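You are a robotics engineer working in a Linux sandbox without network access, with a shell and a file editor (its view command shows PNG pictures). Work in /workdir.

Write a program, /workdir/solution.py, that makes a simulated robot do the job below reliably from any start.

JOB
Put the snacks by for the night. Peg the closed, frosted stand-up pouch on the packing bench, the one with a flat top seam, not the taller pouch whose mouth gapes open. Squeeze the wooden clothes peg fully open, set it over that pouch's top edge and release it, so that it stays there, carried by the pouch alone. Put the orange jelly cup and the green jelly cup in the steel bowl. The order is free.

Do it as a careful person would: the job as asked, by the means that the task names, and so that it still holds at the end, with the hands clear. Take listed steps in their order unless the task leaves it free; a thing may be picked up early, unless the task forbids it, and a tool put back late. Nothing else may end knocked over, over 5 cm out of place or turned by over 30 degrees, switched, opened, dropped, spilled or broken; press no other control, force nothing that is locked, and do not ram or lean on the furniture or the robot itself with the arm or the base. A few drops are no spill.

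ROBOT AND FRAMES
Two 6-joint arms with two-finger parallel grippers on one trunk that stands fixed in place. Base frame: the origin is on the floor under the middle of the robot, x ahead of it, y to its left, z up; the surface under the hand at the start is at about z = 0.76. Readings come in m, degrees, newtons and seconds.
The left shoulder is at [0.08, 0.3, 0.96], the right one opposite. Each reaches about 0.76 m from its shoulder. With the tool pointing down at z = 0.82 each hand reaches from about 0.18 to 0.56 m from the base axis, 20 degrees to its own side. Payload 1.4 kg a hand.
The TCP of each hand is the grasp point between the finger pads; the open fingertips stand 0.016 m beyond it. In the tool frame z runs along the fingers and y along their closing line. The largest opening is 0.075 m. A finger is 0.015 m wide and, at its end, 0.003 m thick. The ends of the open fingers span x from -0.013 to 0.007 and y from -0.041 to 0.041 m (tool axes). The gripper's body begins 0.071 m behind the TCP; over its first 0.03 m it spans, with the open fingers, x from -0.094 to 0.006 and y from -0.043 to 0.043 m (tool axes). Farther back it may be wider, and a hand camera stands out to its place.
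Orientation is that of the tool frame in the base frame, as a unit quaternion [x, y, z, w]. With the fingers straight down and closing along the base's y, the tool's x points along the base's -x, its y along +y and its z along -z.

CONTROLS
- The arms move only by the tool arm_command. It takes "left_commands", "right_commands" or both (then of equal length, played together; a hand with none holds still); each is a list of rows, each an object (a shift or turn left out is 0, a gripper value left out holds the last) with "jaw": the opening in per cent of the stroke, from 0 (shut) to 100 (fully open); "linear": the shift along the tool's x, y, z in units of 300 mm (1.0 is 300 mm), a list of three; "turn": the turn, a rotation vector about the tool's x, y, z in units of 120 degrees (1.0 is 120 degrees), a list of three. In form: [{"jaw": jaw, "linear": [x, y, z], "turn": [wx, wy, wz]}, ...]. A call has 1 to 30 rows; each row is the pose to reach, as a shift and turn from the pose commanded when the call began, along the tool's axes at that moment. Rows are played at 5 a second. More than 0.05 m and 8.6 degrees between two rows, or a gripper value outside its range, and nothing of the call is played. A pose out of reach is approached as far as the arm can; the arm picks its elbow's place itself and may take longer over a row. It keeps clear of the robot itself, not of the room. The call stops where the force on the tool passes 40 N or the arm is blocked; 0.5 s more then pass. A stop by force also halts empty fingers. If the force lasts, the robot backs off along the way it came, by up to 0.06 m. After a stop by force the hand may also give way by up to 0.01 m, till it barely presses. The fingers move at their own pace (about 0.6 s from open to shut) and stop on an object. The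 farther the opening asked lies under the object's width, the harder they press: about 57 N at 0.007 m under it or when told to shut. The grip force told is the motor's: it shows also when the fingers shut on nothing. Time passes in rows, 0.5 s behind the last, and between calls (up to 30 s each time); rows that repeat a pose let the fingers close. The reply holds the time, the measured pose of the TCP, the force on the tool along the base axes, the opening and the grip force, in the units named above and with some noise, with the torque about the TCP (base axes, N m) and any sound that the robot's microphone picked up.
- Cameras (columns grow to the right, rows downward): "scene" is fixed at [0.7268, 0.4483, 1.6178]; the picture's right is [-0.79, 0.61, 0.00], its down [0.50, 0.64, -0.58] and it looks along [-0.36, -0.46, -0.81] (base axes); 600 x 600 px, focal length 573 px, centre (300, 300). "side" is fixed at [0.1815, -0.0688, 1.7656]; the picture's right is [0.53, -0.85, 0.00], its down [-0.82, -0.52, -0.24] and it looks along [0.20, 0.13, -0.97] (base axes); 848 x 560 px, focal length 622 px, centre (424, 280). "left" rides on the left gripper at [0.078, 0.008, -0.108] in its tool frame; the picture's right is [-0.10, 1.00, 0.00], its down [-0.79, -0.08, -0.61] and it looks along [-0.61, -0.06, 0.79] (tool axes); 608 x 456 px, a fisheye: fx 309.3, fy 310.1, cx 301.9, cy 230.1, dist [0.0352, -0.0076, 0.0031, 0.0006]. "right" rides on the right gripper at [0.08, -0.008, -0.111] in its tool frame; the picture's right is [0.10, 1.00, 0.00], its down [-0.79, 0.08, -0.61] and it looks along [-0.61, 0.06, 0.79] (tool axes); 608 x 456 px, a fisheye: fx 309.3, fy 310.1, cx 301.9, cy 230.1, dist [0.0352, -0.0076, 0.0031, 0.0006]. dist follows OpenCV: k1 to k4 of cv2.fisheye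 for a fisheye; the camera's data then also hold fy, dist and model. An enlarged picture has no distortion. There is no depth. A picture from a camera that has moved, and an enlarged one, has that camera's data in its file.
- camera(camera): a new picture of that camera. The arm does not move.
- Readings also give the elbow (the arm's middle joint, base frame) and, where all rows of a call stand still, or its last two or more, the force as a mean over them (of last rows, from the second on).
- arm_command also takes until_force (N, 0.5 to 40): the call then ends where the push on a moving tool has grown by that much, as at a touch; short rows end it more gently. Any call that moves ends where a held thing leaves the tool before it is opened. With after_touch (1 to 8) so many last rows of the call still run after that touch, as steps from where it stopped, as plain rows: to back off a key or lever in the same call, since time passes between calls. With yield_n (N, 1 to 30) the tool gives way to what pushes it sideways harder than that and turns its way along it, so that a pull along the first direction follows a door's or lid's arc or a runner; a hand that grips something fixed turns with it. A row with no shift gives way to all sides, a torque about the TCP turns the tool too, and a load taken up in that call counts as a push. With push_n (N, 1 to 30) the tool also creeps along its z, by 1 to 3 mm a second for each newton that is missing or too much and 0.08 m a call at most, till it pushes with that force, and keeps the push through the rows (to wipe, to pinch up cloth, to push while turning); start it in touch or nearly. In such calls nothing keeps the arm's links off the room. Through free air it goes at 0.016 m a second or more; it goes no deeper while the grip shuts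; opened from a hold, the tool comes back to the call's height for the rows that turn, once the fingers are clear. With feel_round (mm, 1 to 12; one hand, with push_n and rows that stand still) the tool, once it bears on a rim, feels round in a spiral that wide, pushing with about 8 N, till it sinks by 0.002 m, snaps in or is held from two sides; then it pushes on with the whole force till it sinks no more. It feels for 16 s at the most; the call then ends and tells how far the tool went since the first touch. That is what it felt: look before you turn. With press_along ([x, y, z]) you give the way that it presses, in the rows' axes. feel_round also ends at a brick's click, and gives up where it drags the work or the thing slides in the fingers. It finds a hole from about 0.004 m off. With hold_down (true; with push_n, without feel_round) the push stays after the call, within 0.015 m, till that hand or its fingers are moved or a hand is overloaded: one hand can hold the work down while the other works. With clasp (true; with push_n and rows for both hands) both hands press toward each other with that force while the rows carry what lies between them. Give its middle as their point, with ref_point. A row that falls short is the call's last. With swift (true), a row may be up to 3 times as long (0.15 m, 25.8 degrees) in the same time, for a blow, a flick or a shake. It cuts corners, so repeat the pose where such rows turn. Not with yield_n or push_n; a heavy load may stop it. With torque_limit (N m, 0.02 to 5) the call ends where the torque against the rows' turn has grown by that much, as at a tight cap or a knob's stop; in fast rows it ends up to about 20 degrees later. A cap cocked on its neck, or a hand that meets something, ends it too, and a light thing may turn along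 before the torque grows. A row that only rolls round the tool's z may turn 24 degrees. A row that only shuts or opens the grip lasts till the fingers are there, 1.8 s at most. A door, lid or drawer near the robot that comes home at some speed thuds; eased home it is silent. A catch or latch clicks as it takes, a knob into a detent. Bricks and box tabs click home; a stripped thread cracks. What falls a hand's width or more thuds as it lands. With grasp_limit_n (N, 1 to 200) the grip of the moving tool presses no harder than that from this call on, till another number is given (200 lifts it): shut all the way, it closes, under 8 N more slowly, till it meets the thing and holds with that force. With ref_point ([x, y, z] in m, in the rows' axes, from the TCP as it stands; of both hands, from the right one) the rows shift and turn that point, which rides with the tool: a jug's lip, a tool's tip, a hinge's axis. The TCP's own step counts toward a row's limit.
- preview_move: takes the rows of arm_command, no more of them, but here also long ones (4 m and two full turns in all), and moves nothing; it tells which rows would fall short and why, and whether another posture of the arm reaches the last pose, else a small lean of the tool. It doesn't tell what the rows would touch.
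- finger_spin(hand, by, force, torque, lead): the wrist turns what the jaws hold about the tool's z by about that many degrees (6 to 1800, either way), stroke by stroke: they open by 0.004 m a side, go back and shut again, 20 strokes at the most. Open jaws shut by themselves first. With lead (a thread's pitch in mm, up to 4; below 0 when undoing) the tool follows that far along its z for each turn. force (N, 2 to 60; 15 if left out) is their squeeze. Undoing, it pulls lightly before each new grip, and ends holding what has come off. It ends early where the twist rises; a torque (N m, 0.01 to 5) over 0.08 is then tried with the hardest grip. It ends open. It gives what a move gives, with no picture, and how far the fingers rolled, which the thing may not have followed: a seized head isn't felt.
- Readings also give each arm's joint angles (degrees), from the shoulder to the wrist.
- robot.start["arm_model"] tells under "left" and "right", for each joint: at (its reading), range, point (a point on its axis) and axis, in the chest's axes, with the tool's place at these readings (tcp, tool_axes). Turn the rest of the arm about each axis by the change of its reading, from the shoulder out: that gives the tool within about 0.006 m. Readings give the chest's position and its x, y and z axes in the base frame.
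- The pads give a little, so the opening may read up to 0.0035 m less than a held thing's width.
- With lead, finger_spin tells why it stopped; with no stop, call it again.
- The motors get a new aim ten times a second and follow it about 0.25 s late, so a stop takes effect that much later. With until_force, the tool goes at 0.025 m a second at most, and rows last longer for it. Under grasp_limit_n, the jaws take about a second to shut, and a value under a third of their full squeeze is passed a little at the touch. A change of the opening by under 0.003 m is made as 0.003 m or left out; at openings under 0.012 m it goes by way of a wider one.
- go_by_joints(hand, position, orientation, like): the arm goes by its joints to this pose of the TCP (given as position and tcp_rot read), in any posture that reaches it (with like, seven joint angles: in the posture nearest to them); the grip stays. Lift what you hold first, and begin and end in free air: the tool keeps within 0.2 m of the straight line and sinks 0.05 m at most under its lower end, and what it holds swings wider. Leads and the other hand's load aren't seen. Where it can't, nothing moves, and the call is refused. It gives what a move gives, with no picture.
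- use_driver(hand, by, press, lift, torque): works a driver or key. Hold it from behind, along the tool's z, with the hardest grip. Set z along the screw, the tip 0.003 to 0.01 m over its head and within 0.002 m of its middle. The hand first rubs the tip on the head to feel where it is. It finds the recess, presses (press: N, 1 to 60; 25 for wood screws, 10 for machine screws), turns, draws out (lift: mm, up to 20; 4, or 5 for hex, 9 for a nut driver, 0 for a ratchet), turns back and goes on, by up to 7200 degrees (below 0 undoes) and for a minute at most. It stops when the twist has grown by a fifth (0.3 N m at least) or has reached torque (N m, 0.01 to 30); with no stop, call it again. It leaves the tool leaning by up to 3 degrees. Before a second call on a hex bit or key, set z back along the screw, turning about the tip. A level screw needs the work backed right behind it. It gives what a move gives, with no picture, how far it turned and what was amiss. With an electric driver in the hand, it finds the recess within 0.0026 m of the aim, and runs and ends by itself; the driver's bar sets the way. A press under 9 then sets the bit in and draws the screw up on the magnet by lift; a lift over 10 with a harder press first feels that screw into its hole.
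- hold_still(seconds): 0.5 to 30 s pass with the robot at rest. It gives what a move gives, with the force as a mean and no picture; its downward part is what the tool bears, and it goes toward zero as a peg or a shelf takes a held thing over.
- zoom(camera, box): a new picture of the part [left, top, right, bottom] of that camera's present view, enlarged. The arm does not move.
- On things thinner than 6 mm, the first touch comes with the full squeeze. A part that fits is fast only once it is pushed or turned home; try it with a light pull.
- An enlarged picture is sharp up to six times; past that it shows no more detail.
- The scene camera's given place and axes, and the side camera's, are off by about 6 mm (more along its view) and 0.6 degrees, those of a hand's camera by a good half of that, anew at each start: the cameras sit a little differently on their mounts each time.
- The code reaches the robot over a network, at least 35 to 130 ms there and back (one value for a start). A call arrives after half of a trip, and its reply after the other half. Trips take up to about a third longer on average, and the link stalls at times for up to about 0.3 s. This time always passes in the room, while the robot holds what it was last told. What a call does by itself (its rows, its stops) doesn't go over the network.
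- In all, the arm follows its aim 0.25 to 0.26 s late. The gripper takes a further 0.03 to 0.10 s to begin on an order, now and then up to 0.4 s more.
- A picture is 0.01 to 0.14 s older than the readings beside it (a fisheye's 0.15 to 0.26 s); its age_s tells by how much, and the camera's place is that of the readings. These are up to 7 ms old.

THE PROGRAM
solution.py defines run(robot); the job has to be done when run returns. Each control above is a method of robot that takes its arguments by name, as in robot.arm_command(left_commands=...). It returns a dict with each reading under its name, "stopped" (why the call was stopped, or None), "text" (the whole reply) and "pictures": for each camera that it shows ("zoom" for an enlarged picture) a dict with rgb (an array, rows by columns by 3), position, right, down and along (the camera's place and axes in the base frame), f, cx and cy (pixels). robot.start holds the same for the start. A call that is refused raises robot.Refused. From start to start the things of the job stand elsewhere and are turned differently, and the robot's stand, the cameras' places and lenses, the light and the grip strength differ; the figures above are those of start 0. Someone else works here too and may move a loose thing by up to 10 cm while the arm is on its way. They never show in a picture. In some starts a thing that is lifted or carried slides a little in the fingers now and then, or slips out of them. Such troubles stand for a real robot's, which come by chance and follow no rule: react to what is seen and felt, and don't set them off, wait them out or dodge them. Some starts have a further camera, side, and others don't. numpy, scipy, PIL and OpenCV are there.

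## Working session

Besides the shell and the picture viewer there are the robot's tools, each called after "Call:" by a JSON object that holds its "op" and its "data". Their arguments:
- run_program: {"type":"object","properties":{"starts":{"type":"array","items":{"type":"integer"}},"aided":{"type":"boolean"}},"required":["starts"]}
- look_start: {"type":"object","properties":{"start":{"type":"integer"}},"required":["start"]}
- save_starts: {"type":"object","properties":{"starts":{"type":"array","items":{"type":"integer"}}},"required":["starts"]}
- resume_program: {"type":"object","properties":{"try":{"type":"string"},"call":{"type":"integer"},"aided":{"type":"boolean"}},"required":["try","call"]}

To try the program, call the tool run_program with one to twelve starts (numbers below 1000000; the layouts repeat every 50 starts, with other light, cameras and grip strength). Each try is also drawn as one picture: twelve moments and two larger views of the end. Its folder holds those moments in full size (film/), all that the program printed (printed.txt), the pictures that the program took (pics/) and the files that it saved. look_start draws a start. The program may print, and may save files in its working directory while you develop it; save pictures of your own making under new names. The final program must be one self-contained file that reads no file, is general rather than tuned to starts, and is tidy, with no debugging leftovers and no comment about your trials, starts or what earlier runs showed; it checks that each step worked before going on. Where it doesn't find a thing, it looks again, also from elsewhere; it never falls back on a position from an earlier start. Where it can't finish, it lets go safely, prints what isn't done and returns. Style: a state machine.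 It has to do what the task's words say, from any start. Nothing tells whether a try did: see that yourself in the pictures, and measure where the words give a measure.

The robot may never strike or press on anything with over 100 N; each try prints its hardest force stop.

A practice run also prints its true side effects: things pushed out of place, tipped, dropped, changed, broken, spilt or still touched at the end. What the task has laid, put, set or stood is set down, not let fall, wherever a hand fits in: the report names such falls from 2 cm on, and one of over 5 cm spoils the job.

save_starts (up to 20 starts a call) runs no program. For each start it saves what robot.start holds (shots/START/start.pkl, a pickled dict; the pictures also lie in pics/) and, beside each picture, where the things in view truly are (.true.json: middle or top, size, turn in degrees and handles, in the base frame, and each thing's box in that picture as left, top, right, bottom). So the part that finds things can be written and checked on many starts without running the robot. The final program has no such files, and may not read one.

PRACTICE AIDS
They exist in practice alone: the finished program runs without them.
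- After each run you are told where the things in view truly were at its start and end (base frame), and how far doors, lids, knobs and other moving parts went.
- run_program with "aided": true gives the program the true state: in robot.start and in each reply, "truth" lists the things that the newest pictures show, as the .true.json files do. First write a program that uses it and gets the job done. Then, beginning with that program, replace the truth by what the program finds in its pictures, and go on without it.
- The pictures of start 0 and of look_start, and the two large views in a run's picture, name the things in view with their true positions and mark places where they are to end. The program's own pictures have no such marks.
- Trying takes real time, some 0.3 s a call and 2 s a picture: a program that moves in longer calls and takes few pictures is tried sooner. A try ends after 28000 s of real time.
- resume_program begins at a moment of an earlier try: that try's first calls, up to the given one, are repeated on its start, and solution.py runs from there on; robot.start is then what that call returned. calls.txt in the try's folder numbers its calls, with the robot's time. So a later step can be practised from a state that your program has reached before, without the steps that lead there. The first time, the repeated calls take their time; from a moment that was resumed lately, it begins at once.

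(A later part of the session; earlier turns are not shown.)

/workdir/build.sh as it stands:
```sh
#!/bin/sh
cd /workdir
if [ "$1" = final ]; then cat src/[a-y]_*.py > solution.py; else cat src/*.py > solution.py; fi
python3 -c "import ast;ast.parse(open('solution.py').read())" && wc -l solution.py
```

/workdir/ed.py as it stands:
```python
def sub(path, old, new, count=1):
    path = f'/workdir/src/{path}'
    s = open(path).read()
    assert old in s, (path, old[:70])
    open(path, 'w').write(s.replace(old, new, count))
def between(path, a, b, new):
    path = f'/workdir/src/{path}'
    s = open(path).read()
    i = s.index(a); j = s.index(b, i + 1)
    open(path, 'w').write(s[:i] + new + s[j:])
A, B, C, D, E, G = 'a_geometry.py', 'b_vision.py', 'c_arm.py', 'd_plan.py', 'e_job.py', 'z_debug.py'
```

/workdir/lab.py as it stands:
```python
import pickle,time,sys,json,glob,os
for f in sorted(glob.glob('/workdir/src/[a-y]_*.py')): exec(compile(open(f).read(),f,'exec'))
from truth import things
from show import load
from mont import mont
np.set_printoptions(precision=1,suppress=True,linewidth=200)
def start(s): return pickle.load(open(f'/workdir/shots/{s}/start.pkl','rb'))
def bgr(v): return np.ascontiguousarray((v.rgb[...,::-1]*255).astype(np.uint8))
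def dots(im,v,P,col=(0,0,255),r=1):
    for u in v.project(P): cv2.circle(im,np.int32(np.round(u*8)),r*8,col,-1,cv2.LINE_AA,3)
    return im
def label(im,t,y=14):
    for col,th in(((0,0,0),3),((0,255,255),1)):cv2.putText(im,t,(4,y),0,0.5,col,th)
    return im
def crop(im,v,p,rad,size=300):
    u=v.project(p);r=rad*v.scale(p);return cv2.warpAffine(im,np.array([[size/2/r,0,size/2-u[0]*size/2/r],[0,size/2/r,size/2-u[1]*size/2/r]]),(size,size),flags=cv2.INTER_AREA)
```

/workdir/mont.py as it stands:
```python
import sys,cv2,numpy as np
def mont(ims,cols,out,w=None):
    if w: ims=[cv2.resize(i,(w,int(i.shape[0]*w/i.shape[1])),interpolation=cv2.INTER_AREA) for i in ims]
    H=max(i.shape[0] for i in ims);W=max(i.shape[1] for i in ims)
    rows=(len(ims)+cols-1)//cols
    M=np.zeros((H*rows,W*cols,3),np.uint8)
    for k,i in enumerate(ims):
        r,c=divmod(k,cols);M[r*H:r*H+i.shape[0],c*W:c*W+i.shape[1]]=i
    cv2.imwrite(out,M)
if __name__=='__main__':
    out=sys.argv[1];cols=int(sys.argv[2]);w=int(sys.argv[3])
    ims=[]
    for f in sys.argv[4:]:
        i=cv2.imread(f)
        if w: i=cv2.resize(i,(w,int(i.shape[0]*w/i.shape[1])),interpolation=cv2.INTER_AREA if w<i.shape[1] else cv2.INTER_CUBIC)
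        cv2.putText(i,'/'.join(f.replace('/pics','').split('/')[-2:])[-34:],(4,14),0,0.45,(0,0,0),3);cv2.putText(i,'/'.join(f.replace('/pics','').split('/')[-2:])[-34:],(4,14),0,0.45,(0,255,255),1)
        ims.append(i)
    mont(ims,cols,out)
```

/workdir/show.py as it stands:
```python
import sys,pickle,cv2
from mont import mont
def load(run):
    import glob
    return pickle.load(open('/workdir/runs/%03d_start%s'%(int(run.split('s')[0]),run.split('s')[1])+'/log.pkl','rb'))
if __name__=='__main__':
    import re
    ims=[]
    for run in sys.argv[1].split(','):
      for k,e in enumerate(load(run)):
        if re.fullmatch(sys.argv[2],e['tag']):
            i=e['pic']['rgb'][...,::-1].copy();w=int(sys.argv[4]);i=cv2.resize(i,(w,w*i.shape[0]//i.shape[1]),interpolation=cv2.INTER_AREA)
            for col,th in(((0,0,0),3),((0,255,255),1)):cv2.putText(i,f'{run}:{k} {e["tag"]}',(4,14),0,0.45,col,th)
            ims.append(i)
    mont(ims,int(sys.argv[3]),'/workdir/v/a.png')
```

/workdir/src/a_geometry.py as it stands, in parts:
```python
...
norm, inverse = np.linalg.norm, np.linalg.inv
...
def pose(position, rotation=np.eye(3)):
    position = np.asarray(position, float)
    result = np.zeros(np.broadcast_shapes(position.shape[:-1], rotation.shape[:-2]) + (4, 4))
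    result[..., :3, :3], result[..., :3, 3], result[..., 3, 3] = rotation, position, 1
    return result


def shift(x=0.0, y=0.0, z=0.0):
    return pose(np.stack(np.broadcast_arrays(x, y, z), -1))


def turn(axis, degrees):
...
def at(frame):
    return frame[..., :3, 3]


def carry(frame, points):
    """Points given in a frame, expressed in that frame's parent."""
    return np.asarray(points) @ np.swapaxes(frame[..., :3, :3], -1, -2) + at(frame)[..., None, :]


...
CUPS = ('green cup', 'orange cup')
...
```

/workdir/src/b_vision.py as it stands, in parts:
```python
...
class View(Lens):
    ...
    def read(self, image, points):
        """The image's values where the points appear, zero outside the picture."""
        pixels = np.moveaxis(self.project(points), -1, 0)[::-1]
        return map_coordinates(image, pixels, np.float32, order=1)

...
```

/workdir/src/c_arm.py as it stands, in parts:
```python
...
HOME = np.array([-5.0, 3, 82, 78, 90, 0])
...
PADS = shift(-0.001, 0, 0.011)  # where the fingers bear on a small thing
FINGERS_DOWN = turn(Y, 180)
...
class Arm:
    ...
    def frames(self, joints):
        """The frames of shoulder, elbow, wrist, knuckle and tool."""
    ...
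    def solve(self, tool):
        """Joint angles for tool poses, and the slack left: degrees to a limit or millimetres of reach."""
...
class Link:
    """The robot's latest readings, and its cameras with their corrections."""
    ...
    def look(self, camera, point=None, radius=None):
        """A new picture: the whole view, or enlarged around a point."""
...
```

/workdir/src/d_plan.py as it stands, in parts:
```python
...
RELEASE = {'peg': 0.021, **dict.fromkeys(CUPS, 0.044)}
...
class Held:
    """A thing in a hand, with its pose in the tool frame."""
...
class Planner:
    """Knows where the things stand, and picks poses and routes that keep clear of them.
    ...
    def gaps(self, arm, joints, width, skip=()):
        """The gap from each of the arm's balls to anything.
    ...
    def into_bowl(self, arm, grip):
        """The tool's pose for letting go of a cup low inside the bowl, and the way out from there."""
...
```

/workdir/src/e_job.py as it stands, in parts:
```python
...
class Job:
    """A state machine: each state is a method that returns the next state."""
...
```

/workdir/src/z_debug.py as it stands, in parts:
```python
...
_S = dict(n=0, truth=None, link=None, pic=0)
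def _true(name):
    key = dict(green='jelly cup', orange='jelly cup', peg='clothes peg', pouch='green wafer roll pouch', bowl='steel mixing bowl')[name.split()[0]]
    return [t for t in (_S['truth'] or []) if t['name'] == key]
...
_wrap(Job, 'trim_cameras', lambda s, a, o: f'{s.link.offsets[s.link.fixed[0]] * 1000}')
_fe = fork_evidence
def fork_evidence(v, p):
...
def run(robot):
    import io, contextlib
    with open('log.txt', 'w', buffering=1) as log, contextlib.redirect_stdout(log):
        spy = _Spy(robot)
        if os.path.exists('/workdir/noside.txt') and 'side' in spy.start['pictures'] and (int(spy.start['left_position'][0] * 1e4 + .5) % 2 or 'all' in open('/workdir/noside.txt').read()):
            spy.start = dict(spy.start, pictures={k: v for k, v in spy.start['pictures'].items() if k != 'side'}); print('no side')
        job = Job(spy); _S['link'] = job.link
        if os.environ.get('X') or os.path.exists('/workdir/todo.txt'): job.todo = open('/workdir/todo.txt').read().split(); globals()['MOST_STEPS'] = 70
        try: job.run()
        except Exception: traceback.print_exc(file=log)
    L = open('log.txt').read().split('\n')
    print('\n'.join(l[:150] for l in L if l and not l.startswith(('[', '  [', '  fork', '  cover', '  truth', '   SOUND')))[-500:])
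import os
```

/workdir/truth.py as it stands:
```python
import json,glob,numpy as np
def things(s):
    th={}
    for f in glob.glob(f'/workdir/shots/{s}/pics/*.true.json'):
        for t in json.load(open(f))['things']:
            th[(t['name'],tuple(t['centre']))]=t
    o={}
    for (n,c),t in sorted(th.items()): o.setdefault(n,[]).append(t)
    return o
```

```bash
cd /workdir && cat > t72.py <<'EOF'
from lab import *
class R: 
    def __init__(s,st): s.start=st
link=Link(R(start(0)))
for a in link.arms.values():
    T=a.frames(HOME)[-1];link.readings[a.name+'_position']=list(at(T));link.readings[a.name+'_tcp_rot']=list(Rotation.from_matrix(T[:3,:3]).as_quat())
arm=link.arms['right']
def grip_for(tilt):
    axes=FINGERS_DOWN@turn(Y,-tilt)
    corners=[(x,y,z) for x,z in ((0.006,0),(-0.005,0),(-0.024,-0.02)) for y in (-0.008,0.008)]
    tips=shift(z=0.005-carry(axes,corners)[...,Z].min())@axes@shift(z=-0.016)
    return inverse(pose(-at(tips@PADS)*[1,1,0])@tips)
def trial(bowl,tilt,seed,other=None,sealer=None):
    P=Planner(link.arms);P.random=np.random.default_rng(seed)
    P.places['bowl']=shift(*bowl,0.85)
    if sealer is not None: P.places['sealer']=shift(*sealer,0.8)
    if other is not None: P.places['green cup']=shift(*other,0.76)
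    g=grip_for(tilt);arm.held=Held('orange cup',g)
    m,w=P.into_bowl(arm,g)
    cup=w[0]@g;c=carry(cup,[(0,0,0.011)])[0]
    j,s=arm.solve(w);gap=P.gaps(arm,j,0.044,('bench','load','arm',*CUPS))
    return f'{m:6.2f} z {c[2]*1000:.0f} off {(c[:2]-bowl)*1000} cuptilt {np.degrees(np.arccos(cup[2,2])):.0f} tooltilt {np.degrees(np.arccos(-w[0][2,2])):.0f} slack {s.min():.0f} gap {gap.min()*1000:.1f} ball {gap.min(0).argmin()} j {j[0]}'
if __name__=='__main__':
  for bowl,other in (((0.725,-0.091),None),((0.725,-0.091),(0.701,-0.108)),((0.761,-0.149),None),((0.761,-0.149),(0.739,-0.168)),((0.752,-0.238),(0.727,-0.251))):
    print(bowl,other)
    for tilt in (0,20,40):
        for seed in range(2): print(' ',tilt,trial(np.array(bowl),tilt,seed,other))
EOF
time python3 t72.py
```

```text
(0.725, -0.091) None
  0  -4.68 z 797 off [ 5.8 46.3] cuptilt 60 tooltilt 60 slack 19 gap 0.3 ball 35 j [18.4 75.9 44.7 -0.5 89.  40.4]
  0  -4.37 z 790 off [ 2.3 31.3] cuptilt 57 tooltilt 57 slack 16 gap -0.1 ball 40 j [17.4 76.3 42.6  4.1 87.2 29.4]
  20  -4.13 z 788 off [ 6.7 30.5] cuptilt 41 tooltilt 57 slack 16 gap -0.3 ball 40 j [18.2 76.3 42.8  3.6 91.8 33.1]
  20  -4.07 z 789 off [ 3.9 28.7] cuptilt 40 tooltilt 57 slack 16 gap -0.2 ball 40 j [17.3 76.1 42.8  4.1 87.  26. ]
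  40  -3.82 z 786 off [ 19.2 -20.9] cuptilt 27 tooltilt 57 slack 16 gap -0.4 ball 42 j [ 18.1  76.2  42.8   3.8  94.5 -25.6]
  40  -3.85 z 787 off [ 4.  30.8] cuptilt 29 tooltilt 57 slack 16 gap -0.3 ball 40 j [17.2 76.4 42.6  4.  87.  29.3]
(0.725, -0.091) (0.701, -0.108)
  0  -4.68 z 797 off [ 5.8 46.3] cuptilt 60 tooltilt 60 slack 19 gap 0.3 ball 35 j [18.4 75.9 44.7 -0.5 89.  40.4]
  0  -4.37 z 790 off [ 2.3 31.3] cuptilt 57 tooltilt 57 slack 16 gap -0.1 ball 40 j [17.4 76.3 42.6  4.1 87.2 29.4]
  20  -4.13 z 788 off [ 6.7 30.5] cuptilt 41 tooltilt 57 slack 16 gap -0.3 ball 40 j [18.2 76.3 42.8  3.6 91.8 33.1]
  20  -4.07 z 789 off [ 3.9 28.7] cuptilt 40 tooltilt 57 slack 16 gap -0.2 ball 40 j [17.3 76.1 42.8  4.1 87.  26. ]
  40  -3.91 z 789 off [ 5.8 33.3] cuptilt 30 tooltilt 59 slack 18 gap -0.2 ball 35 j [17.5 75.8 44.4  1.3 87.7 29.5]
  40  -3.85 z 787 off [ 4.  30.8] cuptilt 29 tooltilt 57 slack 16 gap -0.3 ball 40 j [17.2 76.4 42.6  4.  87.  29.3]
(0.761, -0.149) None
  0  -6.30 z 811 off [-62.9  10.2] cuptilt 45 tooltilt 45 slack 24 gap -1.8 ball 8 j [ 20.2  66.6  51.8  18.1 101.  -56.7]
  0  -6.34 z 808 off [-52.2 -34.9] cuptilt 50 tooltilt 50 slack 39 gap -2.0 ball 9 j [ 2.8 65.3 59.2  7.4 73.7 57.2]
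  20  -6.22 z 810 off [-62.1   6.3] cuptilt 42 tooltilt 46 slack 21 gap -1.8 ball 3 j [ 17.   61.9  60.9  17.4 115.2  96.1]
  20  -6.13 z 810 off [-61.2  13.3] cuptilt 43 tooltilt 46 slack 28 gap -1.7 ball 6 j [ 20.9  66.2  53.8  15.  102.9 -56.2]
  40  -6.12 z 801 off [-35.8 -40.2] cuptilt 46 tooltilt 56 slack 50 gap -2.7 ball 9 j [  9.1  61.8  70.8  -7.2 101.8  68.2]
  40  -6.12 z 801 off [-21.6 -50. ] cuptilt 47 tooltilt 52 slack 29 gap -2.7 ball 13 j [ 2.9 69.5 53.2  5.4 80.7 57.7]
(0.761, -0.149) (0.739, -0.168)
  0  -6.29 z 810 off [-59.6  22.4] cuptilt 47 tooltilt 47 slack 19 gap -1.8 ball 8 j [ 21.3  68.9  47.8  17.9 103.7 -45.7]
  0  -6.55 z 824 off [-76.3   0.3] cuptilt 54 tooltilt 54 slack 27 gap -0.4 ball 5 j [ 14.7  53.   83.5  -7.9 107.6  90.3]
  20  -6.25 z 808 off [-54.5  28.9] cuptilt 45 tooltilt 54 slack 36 gap -2.1 ball 8 j [ 22.3  66.5  57.6   3.7 106.4 -44.2]
  20  -6.19 z 810 off [-59.5  19. ] cuptilt 41 tooltilt 48 slack 34 gap -1.8 ball 8 j [ 20.2  64.7  57.   10.6  99.4 -50.6]
  40  -6.53 z 808 off [-60.6   8.1] cuptilt 57 tooltilt 50 slack 19 gap -2.2 ball 9 j [ 14.4  58.   74.9  -0.7 105.3  98.3]
  40  -6.62 z 865 off [-91.6  24. ] cuptilt 8 tooltilt 48 slack 19 gap 15.1 ball 1 j [ 12.4  54.9  58.4  21.   73.3 -15. ]
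(0.752, -0.238) (0.727, -0.251)
  0  -4.30 z 791 off [ 9.4 26.2] cuptilt 57 tooltilt 57 slack 18 gap -0.1 ball 40 j [ 5.7 75.  44.4  3.8 90.7 28.3]
  0  -4.20 z 790 off [ 9.1 30. ] cuptilt 57 tooltilt 57 slack 18 gap -0.1 ball 40 j [ 5.1 75.3 44.6  3.1 87.5 29.6]
  20  -3.98 z 788 off [13.3 28.3] cuptilt 41 tooltilt 57 slack 18 gap -0.3 ball 40 j [ 5.9 75.4 44.7  2.7 92.1 33.3]
  20  -4.25 z 788 off [ 7.9 24.1] cuptilt 38 tooltilt 56 slack 16 gap -0.6 ball 40 j [ 4.8 75.6 42.6  6.2 86.6 23. ]
  40  -3.79 z 787 off [13.2 30.4] cuptilt 29 tooltilt 57 slack 19 gap -0.4 ball 40 j [ 5.7 75.5 44.7  2.3 90.5 32.4]
  40  -3.89 z 788 off [ 8.7 40.9] cuptilt 32 tooltilt 57 slack 16 gap -0.1 ball 34 j [ 4.5 76.4 42.6  4.4 82.5 32.8]
real	1m25.190s
user	1m23.878s
sys	0m0.787s
```

```bash
cd /workdir && cat > p1.py <<'EOF'
from ed import *
sub(G,'''_fe = fork_evidence''','''_ib = Planner.into_bowl
def _into(s, arm, grip):
    o = _ib(s, arm, grip)
    if o[1] is not None: _S['way'] = o[1][0]
    return o
Planner.into_bowl = _into
_rel = Job.release
def _release(s, arm):
    if arm.held.name in CUPS and 'put_in_bowl' in [x.name for x in traceback.extract_stack()]:
        s.robot.camera(camera=arm.name)
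        b = at(s.places['bowl']); mid = lambda tool: (carry(tool @ arm.held.grip, [(0, 0, 0.011)])[0] - b) * 1000
        txt = f"  RELEASE plan {mid(_S['way'])} read {mid(arm.tool)}"
        T, B = _true('green'), _true('bowl')
        if T and B:
            t = min(T, key=lambda t: norm(np.array(t['centre']) - at(arm.tool)))
            c = (np.array(t['centre']) - B[0]['centre'] - [0, 0, 0.045]) * 1000
            txt += f" true {c} wallgap {94 - norm(c + [0, 0, 3]):.1f} cuptilt {t['tilt']} bowltilt {B[0]['tilt']}"
        print(txt)
    _rel(s, arm)
Job.release = _release
_fe = fork_evidence''')
sub(G,"open('/workdir/todo.txt').read().split()","open('/workdir/todo.txt').read().strip().split(',')")
sub(G,"'  cover',","'  cover', '  RELEASE',")
EOF
python3 p1.py && ./build.sh && echo "green cup,orange cup" > todo.txt; grep -h -A3 PUT_IN_BOWL runs/10[5-8]*/log.txt | grep "bowl q" | sed 's/.*q=\([0-9.]*\).*err \(\[[^]]*\]\).*up \(.*\)/\1 \2 \3/' | column -c 200
```

```text
1872 solution.pybash: column: command not found
```

Call:
{"op": "run_program", "data": {"starts": [223,273,413,463,318,274], "aided": true}}

```text
start 223: the program ran to its end; ended at 247 s after 158 calls; force stops 0; side effects: jelly cup was let fall 3 cm into its place; picture: runs/109_start223/film.png
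truly, at the start (base frame, m): clothes peg jaw middle [0.336, -0.004, 0.769], turned to -0.0 degrees (shut 0.0, open 12.0); clothes peg middle [0.34, -0.007, 0.763], turned 141.0 degrees; green wafer roll pouch middle [0.491, 0.129, 0.84], turned 37.0 degrees; jelly cup middle [0.429, 0.326, 0.771], turned 108.0 degrees; steel mixing bowl middle [0.725, -0.091, 0.805], turned -104.0 degrees; jelly cup middle [0.437, -0.076, 0.771], turned 65.0 degrees; sealer timer dial middle [0.561, -0.365, 0.791], turned to 0.0 degrees (shut 0.0, open 240.0); memo pad middle [0.579, 0.33, 0.764], turned -110.0 degrees; clear wrapper middle [0.621, 0.361, 0.76], its own corners [[0.588, 0.399, 0.76], [0.58, 0.33, 0.76], [0.655, 0.322, 0.76], [0.662, 0.391, 0.76]], 100% lying open; sealer arm middle [0.713, -0.37, 0.902], turned to -0.0 degrees (shut 0.0, open 20.0); heat sealer middle [0.73, -0.37, 0.809], turned -90.0 degrees; tea carton flap middle [0.727, 0.212, 0.768], turned to 52.0 degrees (shut 0.0, open 88.0); foil tea packet middle [0.795, 0.217, 0.77], turned 94.0 degrees; tea carton middle [0.793, 0.217, 0.772], turned 94.0 degrees
truly, at the end (base frame, m): clothes peg jaw middle [0.336, -0.004, 0.769], turned to -0.0 degrees (shut 0.0, open 12.0); clothes peg middle [0.34, -0.007, 0.763], turned 141.0 degrees; green wafer roll pouch middle [0.491, 0.129, 0.84], turned 37.0 degrees; jelly cup middle [0.697, -0.065, 0.777], turned -39.0 degrees; steel mixing bowl middle [0.725, -0.09, 0.805], turned -102.0 degrees; jelly cup middle [0.707, -0.113, 0.776], turned 92.0 degrees; sealer timer dial middle [0.561, -0.365, 0.791], turned to 0.0 degrees (shut 0.0, open 240.0); memo pad middle [0.579, 0.33, 0.764], turned -110.0 degrees; sealer arm middle [0.713, -0.37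, 0.902], turned to -0.0 degrees (shut 0.0, open 20.0); clear wrapper middle [0.621, 0.361, 0.76], its own corners [[0.588, 0.399, 0.76], [0.58, 0.33, 0.76], [0.655, 0.322, 0.76], [0.662, 0.391, 0.76]], 100% lying open
truly, parts that move: clothes peg jaw turns from 0 (shut) to 12 (open) degrees: -0 at the start, -0 to -0 on the way, -0 at the end; sealer timer dial turns from 0 (shut) to 240 (open) degrees: 0 at the start, 0 to 0 on the way, 0 at the end; sealer arm turns from 0 (shut) to 20 (open) degrees: -0 at the start, -0 to -0 on the way, -0 at the end; tea carton flap turns from 0 (shut) to 88 (open) degrees: 52 at the start, 52 to 52 on the way, 52 at the end
no side
inspect: the orange cup is not where it was
   STOP stopped in row 5 (right hand): the held thing left the tool; the commanded pose is now the measured one
put_in_bowl: the orange cup is not in the right hand
All done.

start 273: the program ran to its end; ended at 180 s after 125 calls; force stops 0; side effects: none; picture: runs/109_start273/film.png
truly, at the start (base frame, m): clothes peg jaw middle [0.336, -0.004, 0.769], turned to -0.0 degrees (shut 0.0, open 12.0); clothes peg middle [0.34, -0.007, 0.763], turned 141.0 degrees; green wafer roll pouch middle [0.491, 0.129, 0.84], turned 37.0 degrees; jelly cup middle [0.429, 0.326, 0.771], turned 108.0 degrees; steel mixing bowl middle [0.725, -0.091, 0.805], turned -104.0 degrees; jelly cup middle [0.437, -0.076, 0.771], turned 65.0 degrees; sealer timer dial middle [0.561, -0.365, 0.791], turned to 0.0 degrees (shut 0.0, open 240.0); memo pad middle [0.579, 0.33, 0.764], turned -110.0 degrees; clear wrapper middle [0.621, 0.361, 0.76], its own corners [[0.588, 0.399, 0.76], [0.58, 0.33, 0.76], [0.655, 0.322, 0.76], [0.662,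 0.391, 0.76]], 100% lying open; sealer arm middle [0.713, -0.37, 0.902], turned to -0.0 degrees (shut 0.0, open 20.0); heat sealer middle [0.73, -0.37, 0.809], turned -90.0 degrees; tea carton flap middle [0.727, 0.212, 0.768], turned to 52.0 degrees (shut 0.0, open 88.0); foil tea packet middle [0.795, 0.217, 0.77], turned 94.0 degrees; tea carton middle [0.793, 0.217, 0.772], turned 94.0 degrees
truly, at the end (base frame, m): clothes peg jaw middle [0.336, -0.004, 0.769], turned to -0.0 degrees (shut 0.0, open 12.0); clothes peg middle [0.34, -0.007, 0.763], turned 141.0 degrees; green wafer roll pouch middle [0.491, 0.129, 0.84], turned 37.0 degrees; jelly cup middle [0.733, -0.066, 0.775], turned 39.0 degrees; steel mixing bowl middle [0.725, -0.091, 0.805], turned -104.0 degrees; jelly cup middle [0.745, -0.108, 0.775], turned 54.0 degrees; sealer timer dial middle [0.561, -0.365, 0.791], turned to 0.0 degrees (shut 0.0, open 240.0); memo pad middle [0.579, 0.33, 0.764], turned -110.0 degrees; sealer arm middle [0.713, -0.37, 0.902], turned to -0.0 degrees (shut 0.0, open 20.0); clear wrapper middle [0.621, 0.361, 0.76], its own corners [[0.588, 0.399, 0.76], [0.58, 0.33, 0.76], [0.655, 0.322, 0.76], [0.662, 0.391, 0.76]], 100% lying open
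truly, parts that move: clothes peg jaw turns from 0 (shut) to 12 (open) degrees: -0 at the start, -0 to -0 on the way, -0 at the end; sealer timer dial turns from 0 (shut) to 240 (open) degrees: 0 at the start, 0 to 0 on the way, 0 at the end; sealer arm turns from 0 (shut) to 20 (open) degrees: -0 at the start, -0 to -0 on the way, -0 at the end; tea carton flap turns from 0 (shut) to 88 (open) degrees: 52 at the start, 52 to 52 on the way, 52 at the end
no side
inspect: the orange cup is not where it was
All done.

start 413: the program ran to its end; ended at 196 s after 133 calls; force stops 0; side effects: jelly cup was let fall 3 cm into its place; picture: runs/109_start413/film.png
truly, at the start (base frame, m): clothes peg jaw middle [0.394, -0.039, 0.769], turned to -0.0 degrees (shut 0.0, open 12.0); clothes peg middle [0.392, -0.034, 0.763], turned -71.0 degrees; green wafer roll pouch middle [0.541, 0.08, 0.84], turned -28.0 degrees; jelly cup middle [0.502, 0.185, 0.771], turned 155.0 degrees; steel mixing bowl middle [0.761, -0.149, 0.805], turned -120.0 degrees; jelly cup middle [0.478, -0.247, 0.771], turned 105.0 degrees; sealer timer dial middle [0.611, -0.365, 0.791], turned to 0.0 degrees (shut 0.0, open 240.0); memo pad middle [0.629, 0.33, 0.764], turned -110.0 degrees; clear wrapper middle [0.671, 0.361, 0.76], its own corners [[0.638, 0.399, 0.76], [0.63, 0.33, 0.76], [0.705, 0.322, 0.76], [0.712, 0.391, 0.76]], 100% lying open; sealer arm middle [0.763, -0.37, 0.902], turned to -0.0 degrees (shut 0.0, open 20.0); heat sealer middle [0.78, -0.37, 0.809], turned -90.0 degrees; tea carton flap middle [0.777, 0.212, 0.768], turned to 52.0 degrees (shut 0.0, open 88.0)
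truly, at the end (base frame, m): clothes peg jaw middle [0.394, -0.039, 0.769], turned to -0.0 degrees (shut 0.0, open 12.0); clothes peg middle [0.392, -0.034, 0.763], turned -71.0 degrees; green wafer roll pouch middle [0.541, 0.08, 0.84], turned -28.0 degrees; jelly cup middle [0.727, -0.172, 0.784], turned -20.0 degrees; steel mixing bowl middle [0.761, -0.146, 0.805], turned -116.0 degrees; jelly cup middle [0.72, -0.141, 0.784], turned 161.0 degrees; sealer timer dial middle [0.611, -0.365, 0.791], turned to 0.0 degrees (shut 0.0, open 240.0); memo pad middle [0.629, 0.33, 0.764], turned -110.0 degrees; clear wrapper middle [0.671, 0.361, 0.76], its own corners [[0.638, 0.399, 0.76], [0.63, 0.33, 0.76], [0.705, 0.322, 0.76], [0.712, 0.391, 0.76]], 100% lying open; sealer arm middle [0.763, -0.37, 0.902], turned to -0.0 degrees (shut 0.0, open 20.0)
truly, parts that move: clothes peg jaw turns from 0 (shut) to 12 (open) degrees: -0 at the start, -0 to -0 on the way, -0 at the end; sealer timer dial turns from 0 (shut) to 240 (open) degrees: 0 at the start, 0 to 0 on the way, 0 at the end; sealer arm turns from 0 (shut) to 20 (open) degrees: -0 at the start, -0 to -0 on the way, -0 at the end; tea carton flap turns from 0 (shut) to 88 (open) degrees: 52 at the start, 52 to 52 on the way, 52 at the end
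All done.

start 463: the program ran to its end; ended at 193 s after 121 calls; force stops 0; side effects: none; picture: runs/109_start463/film.png
truly, at the start (base frame, m): clothes peg jaw middle [0.394, -0.039, 0.769], turned to -0.0 degrees (shut 0.0, open 12.0); clothes peg middle [0.392, -0.034, 0.763], turned -71.0 degrees; green wafer roll pouch middle [0.541, 0.08, 0.84], turned -28.0 degrees; jelly cup middle [0.502, 0.185, 0.771], turned 155.0 degrees; steel mixing bowl middle [0.761, -0.149, 0.805], turned -120.0 degrees; jelly cup middle [0.478, -0.247, 0.771], turned 105.0 degrees; sealer timer dial middle [0.611, -0.365, 0.791], turned to 0.0 degrees (shut 0.0, open 240.0); memo pad middle [0.629, 0.33, 0.764], turned -110.0 degrees; clear wrapper middle [0.671, 0.361, 0.76], its own corners [[0.638, 0.399, 0.76], [0.63, 0.33, 0.76], [0.705, 0.322, 0.76], [0.712, 0.391, 0.76]], 100% lying open; sealer arm middle [0.763, -0.37, 0.902], turned to -0.0 degrees (shut 0.0, open 20.0); heat sealer middle [0.78, -0.37, 0.809], turned -90.0 degrees; tea carton flap middle [0.777, 0.212, 0.768], turned to 52.0 degrees (shut 0.0, open 88.0)
truly, at the end (base frame, m): clothes peg jaw middle [0.394, -0.039, 0.769], turned to -0.0 degrees (shut 0.0, open 12.0); clothes peg middle [0.392, -0.034, 0.763], turned -71.0 degrees; green wafer roll pouch middle [0.541, 0.08, 0.84], turned -28.0 degrees; jelly cup middle [0.74, -0.13, 0.777], turned 68.0 degrees; steel mixing bowl middle [0.761, -0.148, 0.805], turned -117.0 degrees; jelly cup middle [0.728, -0.152, 0.781], turned 67.0 degrees; sealer timer dial middle [0.611, -0.365, 0.791], turned to 0.0 degrees (shut 0.0, open 240.0); memo pad middle [0.629, 0.33, 0.764], turned -110.0 degrees; sealer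 arm middle [0.763, -0.37, 0.902], turned to -0.0 degrees (shut 0.0, open 20.0); clear wrapper middle [0.671, 0.361, 0.76], its own corners [[0.638, 0.399, 0.76], [0.63, 0.33, 0.76], [0.705, 0.322, 0.76], [0.712, 0.391, 0.76]], 100% lying open
truly, parts that move: clothes peg jaw turns from 0 (shut) to 12 (open) degrees: -0 at the start, -0 to -0 on the way, -0 at the end; sealer timer dial turns from 0 (shut) to 240 (open) degrees: 0 at the start, 0 to 0 on the way, 0 at the end; sealer arm turns from 0 (shut) to 20 (open) degrees: -0 at the start, -0 to -0 on the way, -0 at the end; tea carton flap turns from 0 (shut) to 88 (open) degrees: 52 at the start, 52 to 52 on the way, 52 at the end
All done.

start 318: the program ran to its end; ended at 133 s after 84 calls; force stops 0; side effects: none; picture: runs/109_start318/film.png
truly, at the start (base frame, m): clothes peg jaw middle [0.416, -0.041, 0.769], turned to -0.0 degrees (shut 0.0, open 12.0); clothes peg middle [0.412, -0.039, 0.763], turned -31.0 degrees; green wafer roll pouch middle [0.536, 0.065, 0.84], turned 71.0 degrees; jelly cup middle [0.365, 0.192, 0.771], turned 28.0 degrees; steel mixing bowl middle [0.752, -0.238, 0.805], turned -132.0 degrees; jelly cup middle [0.438, -0.099, 0.771], turned 165.0 degrees; memo pad middle [0.629, 0.23, 0.764], turned -110.0 degrees; sealer timer dial middle [0.611, -0.465, 0.791], turned to 0.0 degrees (shut 0.0, open 240.0); clear wrapper middle [0.671, 0.261, 0.76], its own corners [[0.638, 0.299, 0.76], [0.63, 0.23, 0.76], [0.705, 0.222, 0.76], [0.712, 0.291, 0.76]], 100% lying open; sealer arm middle [0.763, -0.47, 0.902], turned to -0.0 degrees (shut 0.0, open 20.0); heat sealer middle [0.78, -0.47, 0.809], turned -90.0 degrees; tea carton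 flap middle [0.777, 0.112, 0.768], turned to 52.0 degrees (shut 0.0, open 88.0)
truly, at the end (base frame, m): clothes peg jaw middle [0.416, -0.041, 0.769], turned to -0.0 degrees (shut 0.0, open 12.0); clothes peg middle [0.412, -0.039, 0.763], turned -31.0 degrees; green wafer roll pouch middle [0.536, 0.065, 0.84], turned 71.0 degrees; jelly cup middle [0.761, -0.217, 0.775], turned -64.0 degrees; steel mixing bowl middle [0.752, -0.238, 0.805], turned -132.0 degrees; jelly cup middle [0.772, -0.262, 0.78], turned 116.0 degrees; sealer timer dial middle [0.611, -0.465, 0.791], turned to 0.0 degrees (shut 0.0, open 240.0); memo pad middle [0.629, 0.23, 0.764], turned -110.0 degrees; clear wrapper middle [0.671, 0.261, 0.76], its own corners [[0.638, 0.299, 0.76], [0.63, 0.23, 0.76], [0.705, 0.222, 0.76], [0.712, 0.291, 0.76]], 100% lying open
truly, parts that move: clothes peg jaw turns from 0 (shut) to 12 (open) degrees: -0 at the start, -0 to -0 on the way, -0 at the end; sealer timer dial turns from 0 (shut) to 240 (open) degrees: 0 at the start, 0 to 0 on the way, 0 at the end; sealer arm turns from 0 (shut) to 20 (open) degrees: -0 at the start, -0 to -0 on the way, -0 at the end; tea carton flap turns from 0 (shut) to 88 (open) degrees: 52 at the start, 52 to 52 on the way, 52 at the end
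All done.

start 274: the program ran to its end; ended at 179 s after 114 calls; force stops 0; side effects: none; picture: runs/109_start274/film.png
truly, at the start (base frame, m): clothes peg jaw middle [0.347, 0.039, 0.769], turned to -0.0 degrees (shut 0.0, open 12.0); clothes peg middle [0.344, 0.035, 0.763], turned 51.0 degrees; green wafer roll pouch middle [0.507, 0.065, 0.84], turned -131.0 degrees; jelly cup middle [0.531, 0.268, 0.771], turned -129.0 degrees; steel mixing bowl middle [0.725, -0.095, 0.805], turned -101.0 degrees; jelly cup middle [0.384, -0.086, 0.771], turned -58.0 degrees; sealer timer dial middle [0.611, -0.365, 0.791], turned to 0.0 degrees (shut 0.0, open 240.0); memo pad middle [0.629, 0.33, 0.764], turned -110.0 degrees; clear wrapper middle [0.671, 0.361, 0.76], its own corners [[0.638, 0.399, 0.76], [0.63, 0.33, 0.76], [0.705, 0.322, 0.76], [0.712, 0.391, 0.76]], 100% lying open; sealer arm middle [0.763, -0.37, 0.902], turned to -0.0 degrees (shut 0.0, open 20.0); heat sealer middle [0.78, -0.37, 0.809], turned -90.0 degrees; tea carton flap middle [0.777, 0.212, 0.768], turned to 52.0 degrees (shut 0.0, open 88.0)
truly, at the end (base frame, m): clothes peg jaw middle [0.347, 0.039, 0.769], turned to -0.0 degrees (shut 0.0, open 12.0); clothes peg middle [0.344, 0.035, 0.763], turned 51.0 degrees; green wafer roll pouch middle [0.507, 0.065, 0.84], turned -131.0 degrees; jelly cup middle [0.728, -0.053, 0.784], turned 173.0 degrees; steel mixing bowl middle [0.725, -0.095, 0.805], turned -101.0 degrees; jelly cup middle [0.747, -0.106, 0.775], turned -57.0 degrees; sealer timer dial middle [0.611, -0.365, 0.791], turned to 0.0 degrees (shut 0.0, open 240.0); memo pad middle [0.629, 0.33, 0.764], turned -110.0 degrees; sealer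 arm middle [0.763, -0.37, 0.902], turned to -0.0 degrees (shut 0.0, open 20.0); clear wrapper middle [0.671, 0.361, 0.76], its own corners [[0.638, 0.399, 0.76], [0.63, 0.33, 0.76], [0.705, 0.322, 0.76], [0.712, 0.391, 0.76]], 100% lying open
truly, parts that move: clothes peg jaw turns from 0 (shut) to 12 (open) degrees: -0 at the start, -0 to -0 on the way, -0 at the end; sealer timer dial turns from 0 (shut) to 240 (open) degrees: 0 at the start, 0 to 0 on the way, 0 at the end; sealer arm turns from 0 (shut) to 20 (open) degrees: -0 at the start, -0 to -0 on the way, -0 at the end; tea carton flap turns from 0 (shut) to 88 (open) degrees: 52 at the start, 52 to 52 on the way, 52 at the end
no side
All done.
```

```bash
cd /workdir && for r in runs/109*; do echo $r; grep -E "RELEASE|into_bowl r| (left|right) bowl q" $r/log.txt | cut -c1-170; done
```

```text
runs/109_start223
  [4] #1 right bowl q=0.94 at [ 716.8 -106.9  856.5] err [ -8.2 -15.9   6.5] yaw 105.0 ttilt 0 intool [-268.1  248.3  287. ] up [-0.8 -0.2 57.3]
  [29] into_bowl right -6.10
  [31] #21 right bowl q=0.66 at [ 724.8 -104.   856. ] err [ -0.2 -13.    6. ] yaw 105.6 ttilt 0 intool [ 36.7 -15.  101.3] up [-1.3 -3.2 57.2]
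  [31] into_bowl right -3.97
  RELEASE plan [ 19.5 -24.6 -60.7] read [ 22.2 -24.7 -53. ] true [ 12. -33. -51.] wallgap 34.5 cuptilt 41 bowltilt 0
  [113] into_bowl right -6.19
  [139] into_bowl right -6.08
  [141] #84 right bowl q=0.80 at [728.9 -90.  843.4] err [ 3.9  1.  -6.6] yaw 104.7 ttilt 0 intool [ -4.1  -2.  123.4] up [-0.4  1.2 57.3]
  [141] into_bowl right -6.14
  RELEASE plan [-51.8 -31.4 -44.1] read [-49.1 -32.4 -35.6] true [-35. -18. -39.] wallgap 40.7 cuptilt 48 bowltilt 19
runs/109_start273
  [4] #1 right bowl q=0.97 at [718.7 -85.7 845. ] err [-6.3  5.3 -5. ] yaw 104.8 ttilt 0 intool [-265.1  267.7  297.9] up [-0.1  0.2 57.3]
  [28] into_bowl right -4.15
  [30] #21 right bowl q=0.73 at [729.5 -95.7 846.8] err [ 4.5 -4.7 -3.2] yaw 103.1 ttilt 0 intool [ 17.9 -47.   45.8] up [-0.  -0.6 57.3]
  [30] into_bowl right -4.48
  RELEASE plan [ 18.3 -28.4 -60.1] read [ 18.9 -27.1 -58.4] true [ 13. -27. -55.] wallgap 34.0 cuptilt 41 bowltilt 0
  [109] into_bowl right -6.18
  [112] #70 right bowl q=0.64 at [728.3 -93.9 844.4] err [ 3.3 -2.9 -5.6] yaw 105.6 ttilt 0 intool [ 18.4   9.3 123. ] up [ 4.3  2.1 57.1]
  [112] into_bowl right -4.39
  RELEASE plan [  5.2  31.1 -61.3] read [  6.4  31.9 -59.7] true [  2.  32. -58.] wallgap 30.3 cuptilt 42 bowltilt 0
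runs/109_start274
  [4] #1 right bowl q=0.99 at [726.5 -96.9 851.2] err [ 1.5 -1.9  1.2] yaw 101.6 ttilt 0 intool [-274.7  258.7  295.9] up [-0.2 -0.6 57.3]
  [28] into_bowl right -4.57
  [30] #21 right bowl q=0.72 at [728.4 -94.9 844.4] err [ 3.4  0.1 -5.6] yaw 101.2 ttilt 0 intool [ 32.7 -35.7  46.3] up [-1.5  0.6 57.3]
  [30] into_bowl right -4.49
  RELEASE plan [ 23.6 -22.7 -57.9] read [ 24.  -21.9 -56.7] true [ 20. -26. -53.] wallgap 34.2 cuptilt 43 bowltilt 0
  [98] into_bowl right -6.25
  [100] #61 right bowl q=0.67 at [726.4 -94.1 845.7] err [ 1.4  0.9 -4.3] yaw 100.5 ttilt 0 intool [ 13.2  -3.8 122.5] up [ 0.   9.  56.6]
  [100] into_bowl right -4.28
  RELEASE plan [  5.6  45.3 -59.5] read [  6.5  46.1 -58.7] true [ -2.  46. -55.] wallgap 24.5 cuptilt 39 bowltilt 0
runs/109_start318
  [4] #1 right bowl q=1.00 at [ 748.1 -236.6  846.9] err [-3.9  1.4 -3.1] yaw 132.3 ttilt 0 intool [-305.8  120.6  306.7] up [-0.3 -0.4 57.3]
  [4] #2 right bowl q=1.00 at [ 748.7 -236.1  850.1] err [-3.3  1.9  0.1] yaw 131.2 ttilt 0 intool [-307.3  121.2  303.8] up [-0.1  0.4 57.3]
  [29] into_bowl right -3.95
  [32] #22 right bowl q=0.67 at [ 752.9 -239.8  857.4] err [ 0.9 -1.8  7.4] yaw 132.3 ttilt 0 intool [ -1.2 -46.6  47.9] up [ 1.5  2.  57.2]
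  [32] into_bowl right -4.33
  RELEASE plan [ 13.  -32.2 -61. ] read [ 13.4 -31.6 -58.2] true [ 12. -33. -64.] wallgap 23.6 cuptilt 40 bowltilt 0
  [68] into_bowl right -3.66
  [71] #42 right bowl q=0.66 at [ 753.2 -238.9  857.3] err [ 1.2 -0.9  7.3] yaw 132.9 ttilt 0 intool [  0.4 -44.7  56. ] up [ 1.6  1.9 57.2]
  [71] into_bowl right -4.11
  RELEASE plan [  6.4  32.5 -61.9] read [  7.3  31.9 -58.3] true [  8.  31. -67.] wallgap 22.4 cuptilt 32 bowltilt 0
runs/109_start413
  [4] #1 right bowl q=1.00 at [ 752.6 -149.3  849.2] err [-8.4 -0.3 -0.8] yaw 119.5 ttilt 0 intool [-303.5  207.8  303.8] up [-0.1 -0.4 57.3]
  [4] #2 right bowl q=1.00 at [ 755.3 -145.7  852. ] err [-5.7  3.3  2. ] yaw 120.2 ttilt 0 intool [-306.5  211.6  301.7] up [-0.4  0.  57.3]
  [34] into_bowl right -6.08
  [37] #23 right bowl q=0.70 at [ 757.3 -155.8  862.2] err [-3.7 -6.8 12.2] yaw 119.8 ttilt 0 intool [50.2 -4.  69.3] up [-0.1  1.7 57.3]
  [37] into_bowl right -6.22
  RELEASE plan [-59.9  16.  -39.5] read [-60.3  17.1 -35.9] true [-48.  11. -45.] wallgap 29.3 cuptilt 45 bowltilt 22
  [112] into_bowl right -6.72
  [115] #61 right bowl q=0.94 at [ 766.6 -141.9  860.5] err [ 5.6  6.1 10.5] yaw 117.3 ttilt 0 intool [  4.2  76.6 136.5] up [ 2.2  5.2 57. ]
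  [115] into_bowl right -6.48
  RELEASE plan [-61.3 -41.3 -27.2] read [-57.9 -43.  -15.2] true [-42. -25. -32.] wallgap 37.2 cuptilt 43 bowltilt 17
runs/109_start463
  [4] #1 right bowl q=1.00 at [ 765.7 -145.7  848.6] err [ 4.7  3.3 -1.4] yaw 120.0 ttilt 0 intool [-314.4  212.8  309.5] up [ 0.2 -0.5 57.3]
  [4] #2 right bowl q=1.00 at [ 760.8 -151.6  853.4] err [-0.2 -2.6  3.4] yaw 121.0 ttilt 0 intool [-311.6  206.5  303.6] up [-0.2 -0.  57.3]
  [28] into_bowl right -6.12
  [30] #22 right bowl q=0.60 at [ 758.5 -150.4  865.7] err [-2.5 -1.4 15.7] yaw 120.0 ttilt 0 intool [ 19.8 -16.3 102.3] up [ 5.7  5.1 56.8]
  [30] into_bowl right -6.19
  RELEASE plan [-33.9 -40.7 -50.5] read [-32.6 -41.7 -50. ] true [-15. -22. -72.] wallgap 20.0 cuptilt 43 bowltilt 30
  [104] into_bowl right -6.08
  [106] #63 right bowl q=0.67 at [ 763.3 -146.1  852.1] err [2.3 1.9 2.1] yaw 117.9 ttilt 0 intool [ 26.2 -24.5 117.7] up [ 1.8  5.3 57. ]
  [106] into_bowl right -6.12
  RELEASE plan [-56.2  19.9 -42.6] read [-53.   19.9 -36.1] true [-36.  19. -48.] wallgap 33.3 cuptilt 44 bowltilt 24
```

```bash
cd /workdir && cat > p1.py <<'EOF'
from ed import *
between(G,'''_rel = Job.release''','''_fe = fork_evidence''','''def _report(s, arm, tag):
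    if arm.held is not None and arm.held.name in CUPS and 'put_in_bowl' in [x.name for x in traceback.extract_stack()] and os.path.exists('/workdir/todo.txt'):
        b = at(s.places['bowl']); v = s.link.look('scene', b, 0.2)
        cv2.imwrite(f"way{_S['n']:03d}.jpg", (v.rgb[..., ::-1] * 255).astype(np.uint8))
        mid = lambda tool: (carry(tool @ arm.held.grip, [(0, 0, 0.011)])[0] - b) * 1000
        txt = f"  RELEASE {tag} {_S['n']} plan {mid(_S['way'])} read {mid(arm.tool)}"
        T, B = _true('green'), _true('bowl')
        if B:
            if B[0]['tilt'] == 0: _S['b0'] = np.array(B[0]['centre'])
            txt += f" bowltilt {B[0]['tilt']} moved {(B[0]['centre'] - _S.get('b0', 0)) * 1000}"
        if T and B:
            t = min(T, key=lambda t: norm(np.array(t['centre']) - at(arm.tool)))
            c = (np.array(t['centre']) - _S.get('b0', 0) - [0, 0, 0.045]) * 1000
            txt += f" true {c} wallgap {94 - norm(c + [0, 0, 3]):.1f} cuptilt {t['tilt']}"
        print(txt)
_rel, _fl = Job.release, Job.feel_load
def _release(s, arm): _report(s, arm, 'end'); _rel(s, arm)
def _feel(s, arm): _fl(s, arm); _report(s, arm, 'way')
Job.release, Job.feel_load = _release, _feel
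''')
EOF
python3 p1.py && ./build.sh && echo "green cup" > todo.txt
```

```text
1877 solution.py
```

Call:
{"op": "run_program", "data": {"starts": [463,413], "aided": true}}

```text
start 463: the program ran to its end; ended at 71 s after 49 calls; force stops 0; side effects: none; picture: runs/110_start463/film.png
truly, at the start (base frame, m): clothes peg jaw middle [0.394, -0.039, 0.769], turned to -0.0 degrees (shut 0.0, open 12.0); clothes peg middle [0.392, -0.034, 0.763], turned -71.0 degrees; green wafer roll pouch middle [0.541, 0.08, 0.84], turned -28.0 degrees; jelly cup middle [0.502, 0.185, 0.771], turned 155.0 degrees; steel mixing bowl middle [0.761, -0.149, 0.805], turned -120.0 degrees; jelly cup middle [0.478, -0.247, 0.771], turned 105.0 degrees; sealer timer dial middle [0.611, -0.365, 0.791], turned to 0.0 degrees (shut 0.0, open 240.0); memo pad middle [0.629, 0.33, 0.764], turned -110.0 degrees; clear wrapper middle [0.671, 0.361, 0.76], its own corners [[0.638, 0.399, 0.76], [0.63, 0.33, 0.76], [0.705, 0.322, 0.76], [0.712, 0.391, 0.76]], 100% lying open; sealer arm middle [0.763, -0.37, 0.902], turned to -0.0 degrees (shut 0.0, open 20.0); heat sealer middle [0.78, -0.37, 0.809], turned -90.0 degrees; tea carton flap middle [0.777, 0.212, 0.768], turned to 52.0 degrees (shut 0.0, open 88.0)
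truly, at the end (base frame, m): clothes peg jaw middle [0.394, -0.039, 0.769], turned to -0.0 degrees (shut 0.0, open 12.0); clothes peg middle [0.392, -0.034, 0.763], turned -71.0 degrees; green wafer roll pouch middle [0.541, 0.08, 0.84], turned -28.0 degrees; jelly cup middle [0.502, 0.185, 0.771], turned 155.0 degrees; steel mixing bowl middle [0.76, -0.146, 0.805], turned -115.0 degrees; jelly cup middle [0.72, -0.163, 0.784], turned 58.0 degrees; sealer timer dial middle [0.611, -0.365, 0.791], turned to 0.0 degrees (shut 0.0, open 240.0); memo pad middle [0.629, 0.33, 0.764], turned -110.0 degrees; sealer arm middle [0.763, -0.37, 0.902], turned to -0.0 degrees (shut 0.0, open 20.0); clear wrapper middle [0.671, 0.361, 0.76], its own corners [[0.638, 0.399, 0.76], [0.63, 0.33, 0.76], [0.705, 0.322, 0.76], [0.712, 0.391, 0.76]], 100% lying open
truly, parts that move: clothes peg jaw turns from 0 (shut) to 12 (open) degrees: -0 at the start, -0 to -0 on the way, -0 at the end; sealer timer dial turns from 0 (shut) to 240 (open) degrees: 0 at the start, 0 to 0 on the way, 0 at the end; sealer arm turns from 0 (shut) to 20 (open) degrees: -0 at the start, -0 to -0 on the way, -0 at the end; tea carton flap turns from 0 (shut) to 88 (open) degrees: 52 at the start, 52 to 52 on the way, 52 at the end
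All done.

start 413: the program ran to its end; ended at 76 s after 53 calls; force stops 0; side effects: jelly cup was let fall 3 cm into its place; picture: runs/110_start413/film.png
truly, at the start (base frame, m): clothes peg jaw middle [0.394, -0.039, 0.769], turned to -0.0 degrees (shut 0.0, open 12.0); clothes peg middle [0.392, -0.034, 0.763], turned -71.0 degrees; green wafer roll pouch middle [0.541, 0.08, 0.84], turned -28.0 degrees; jelly cup middle [0.502, 0.185, 0.771], turned 155.0 degrees; steel mixing bowl middle [0.761, -0.149, 0.805], turned -120.0 degrees; jelly cup middle [0.478, -0.247, 0.771], turned 105.0 degrees; sealer timer dial middle [0.611, -0.365, 0.791], turned to 0.0 degrees (shut 0.0, open 240.0); memo pad middle [0.629, 0.33, 0.764], turned -110.0 degrees; clear wrapper middle [0.671, 0.361, 0.76], its own corners [[0.638, 0.399, 0.76], [0.63, 0.33, 0.76], [0.705, 0.322, 0.76], [0.712, 0.391, 0.76]], 100% lying open; sealer arm middle [0.763, -0.37, 0.902], turned to -0.0 degrees (shut 0.0, open 20.0); heat sealer middle [0.78, -0.37, 0.809], turned -90.0 degrees; tea carton flap middle [0.777, 0.212, 0.768], turned to 52.0 degrees (shut 0.0, open 88.0)
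truly, at the end (base frame, m): clothes peg jaw middle [0.394, -0.039, 0.769], turned to -0.0 degrees (shut 0.0, open 12.0); clothes peg middle [0.392, -0.034, 0.763], turned -71.0 degrees; green wafer roll pouch middle [0.541, 0.08, 0.84], turned -28.0 degrees; jelly cup middle [0.502, 0.185, 0.771], turned 155.0 degrees; steel mixing bowl middle [0.761, -0.149, 0.805], turned -120.0 degrees; jelly cup middle [0.719, -0.136, 0.784], turned 125.0 degrees; sealer timer dial middle [0.611, -0.365, 0.791], turned to 0.0 degrees (shut 0.0, open 240.0); memo pad middle [0.629, 0.33, 0.764], turned -110.0 degrees; clear wrapper middle [0.671, 0.361, 0.76], its own corners [[0.638, 0.399, 0.76], [0.63, 0.33, 0.76], [0.705, 0.322, 0.76], [0.712, 0.391, 0.76]], 100% lying open; sealer arm middle [0.763, -0.37, 0.902], turned to -0.0 degrees (shut 0.0, open 20.0)
truly, parts that move: clothes peg jaw turns from 0 (shut) to 12 (open) degrees: -0 at the start, -0 to -0 on the way, -0 at the end; sealer timer dial turns from 0 (shut) to 240 (open) degrees: 0 at the start, 0 to 0 on the way, 0 at the end; sealer arm turns from 0 (shut) to 20 (open) degrees: -0 at the start, -0 to -0 on the way, -0 at the end; tea carton flap turns from 0 (shut) to 88 (open) degrees: 52 at the start, 52 to 52 on the way, 52 at the end
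All done.
```

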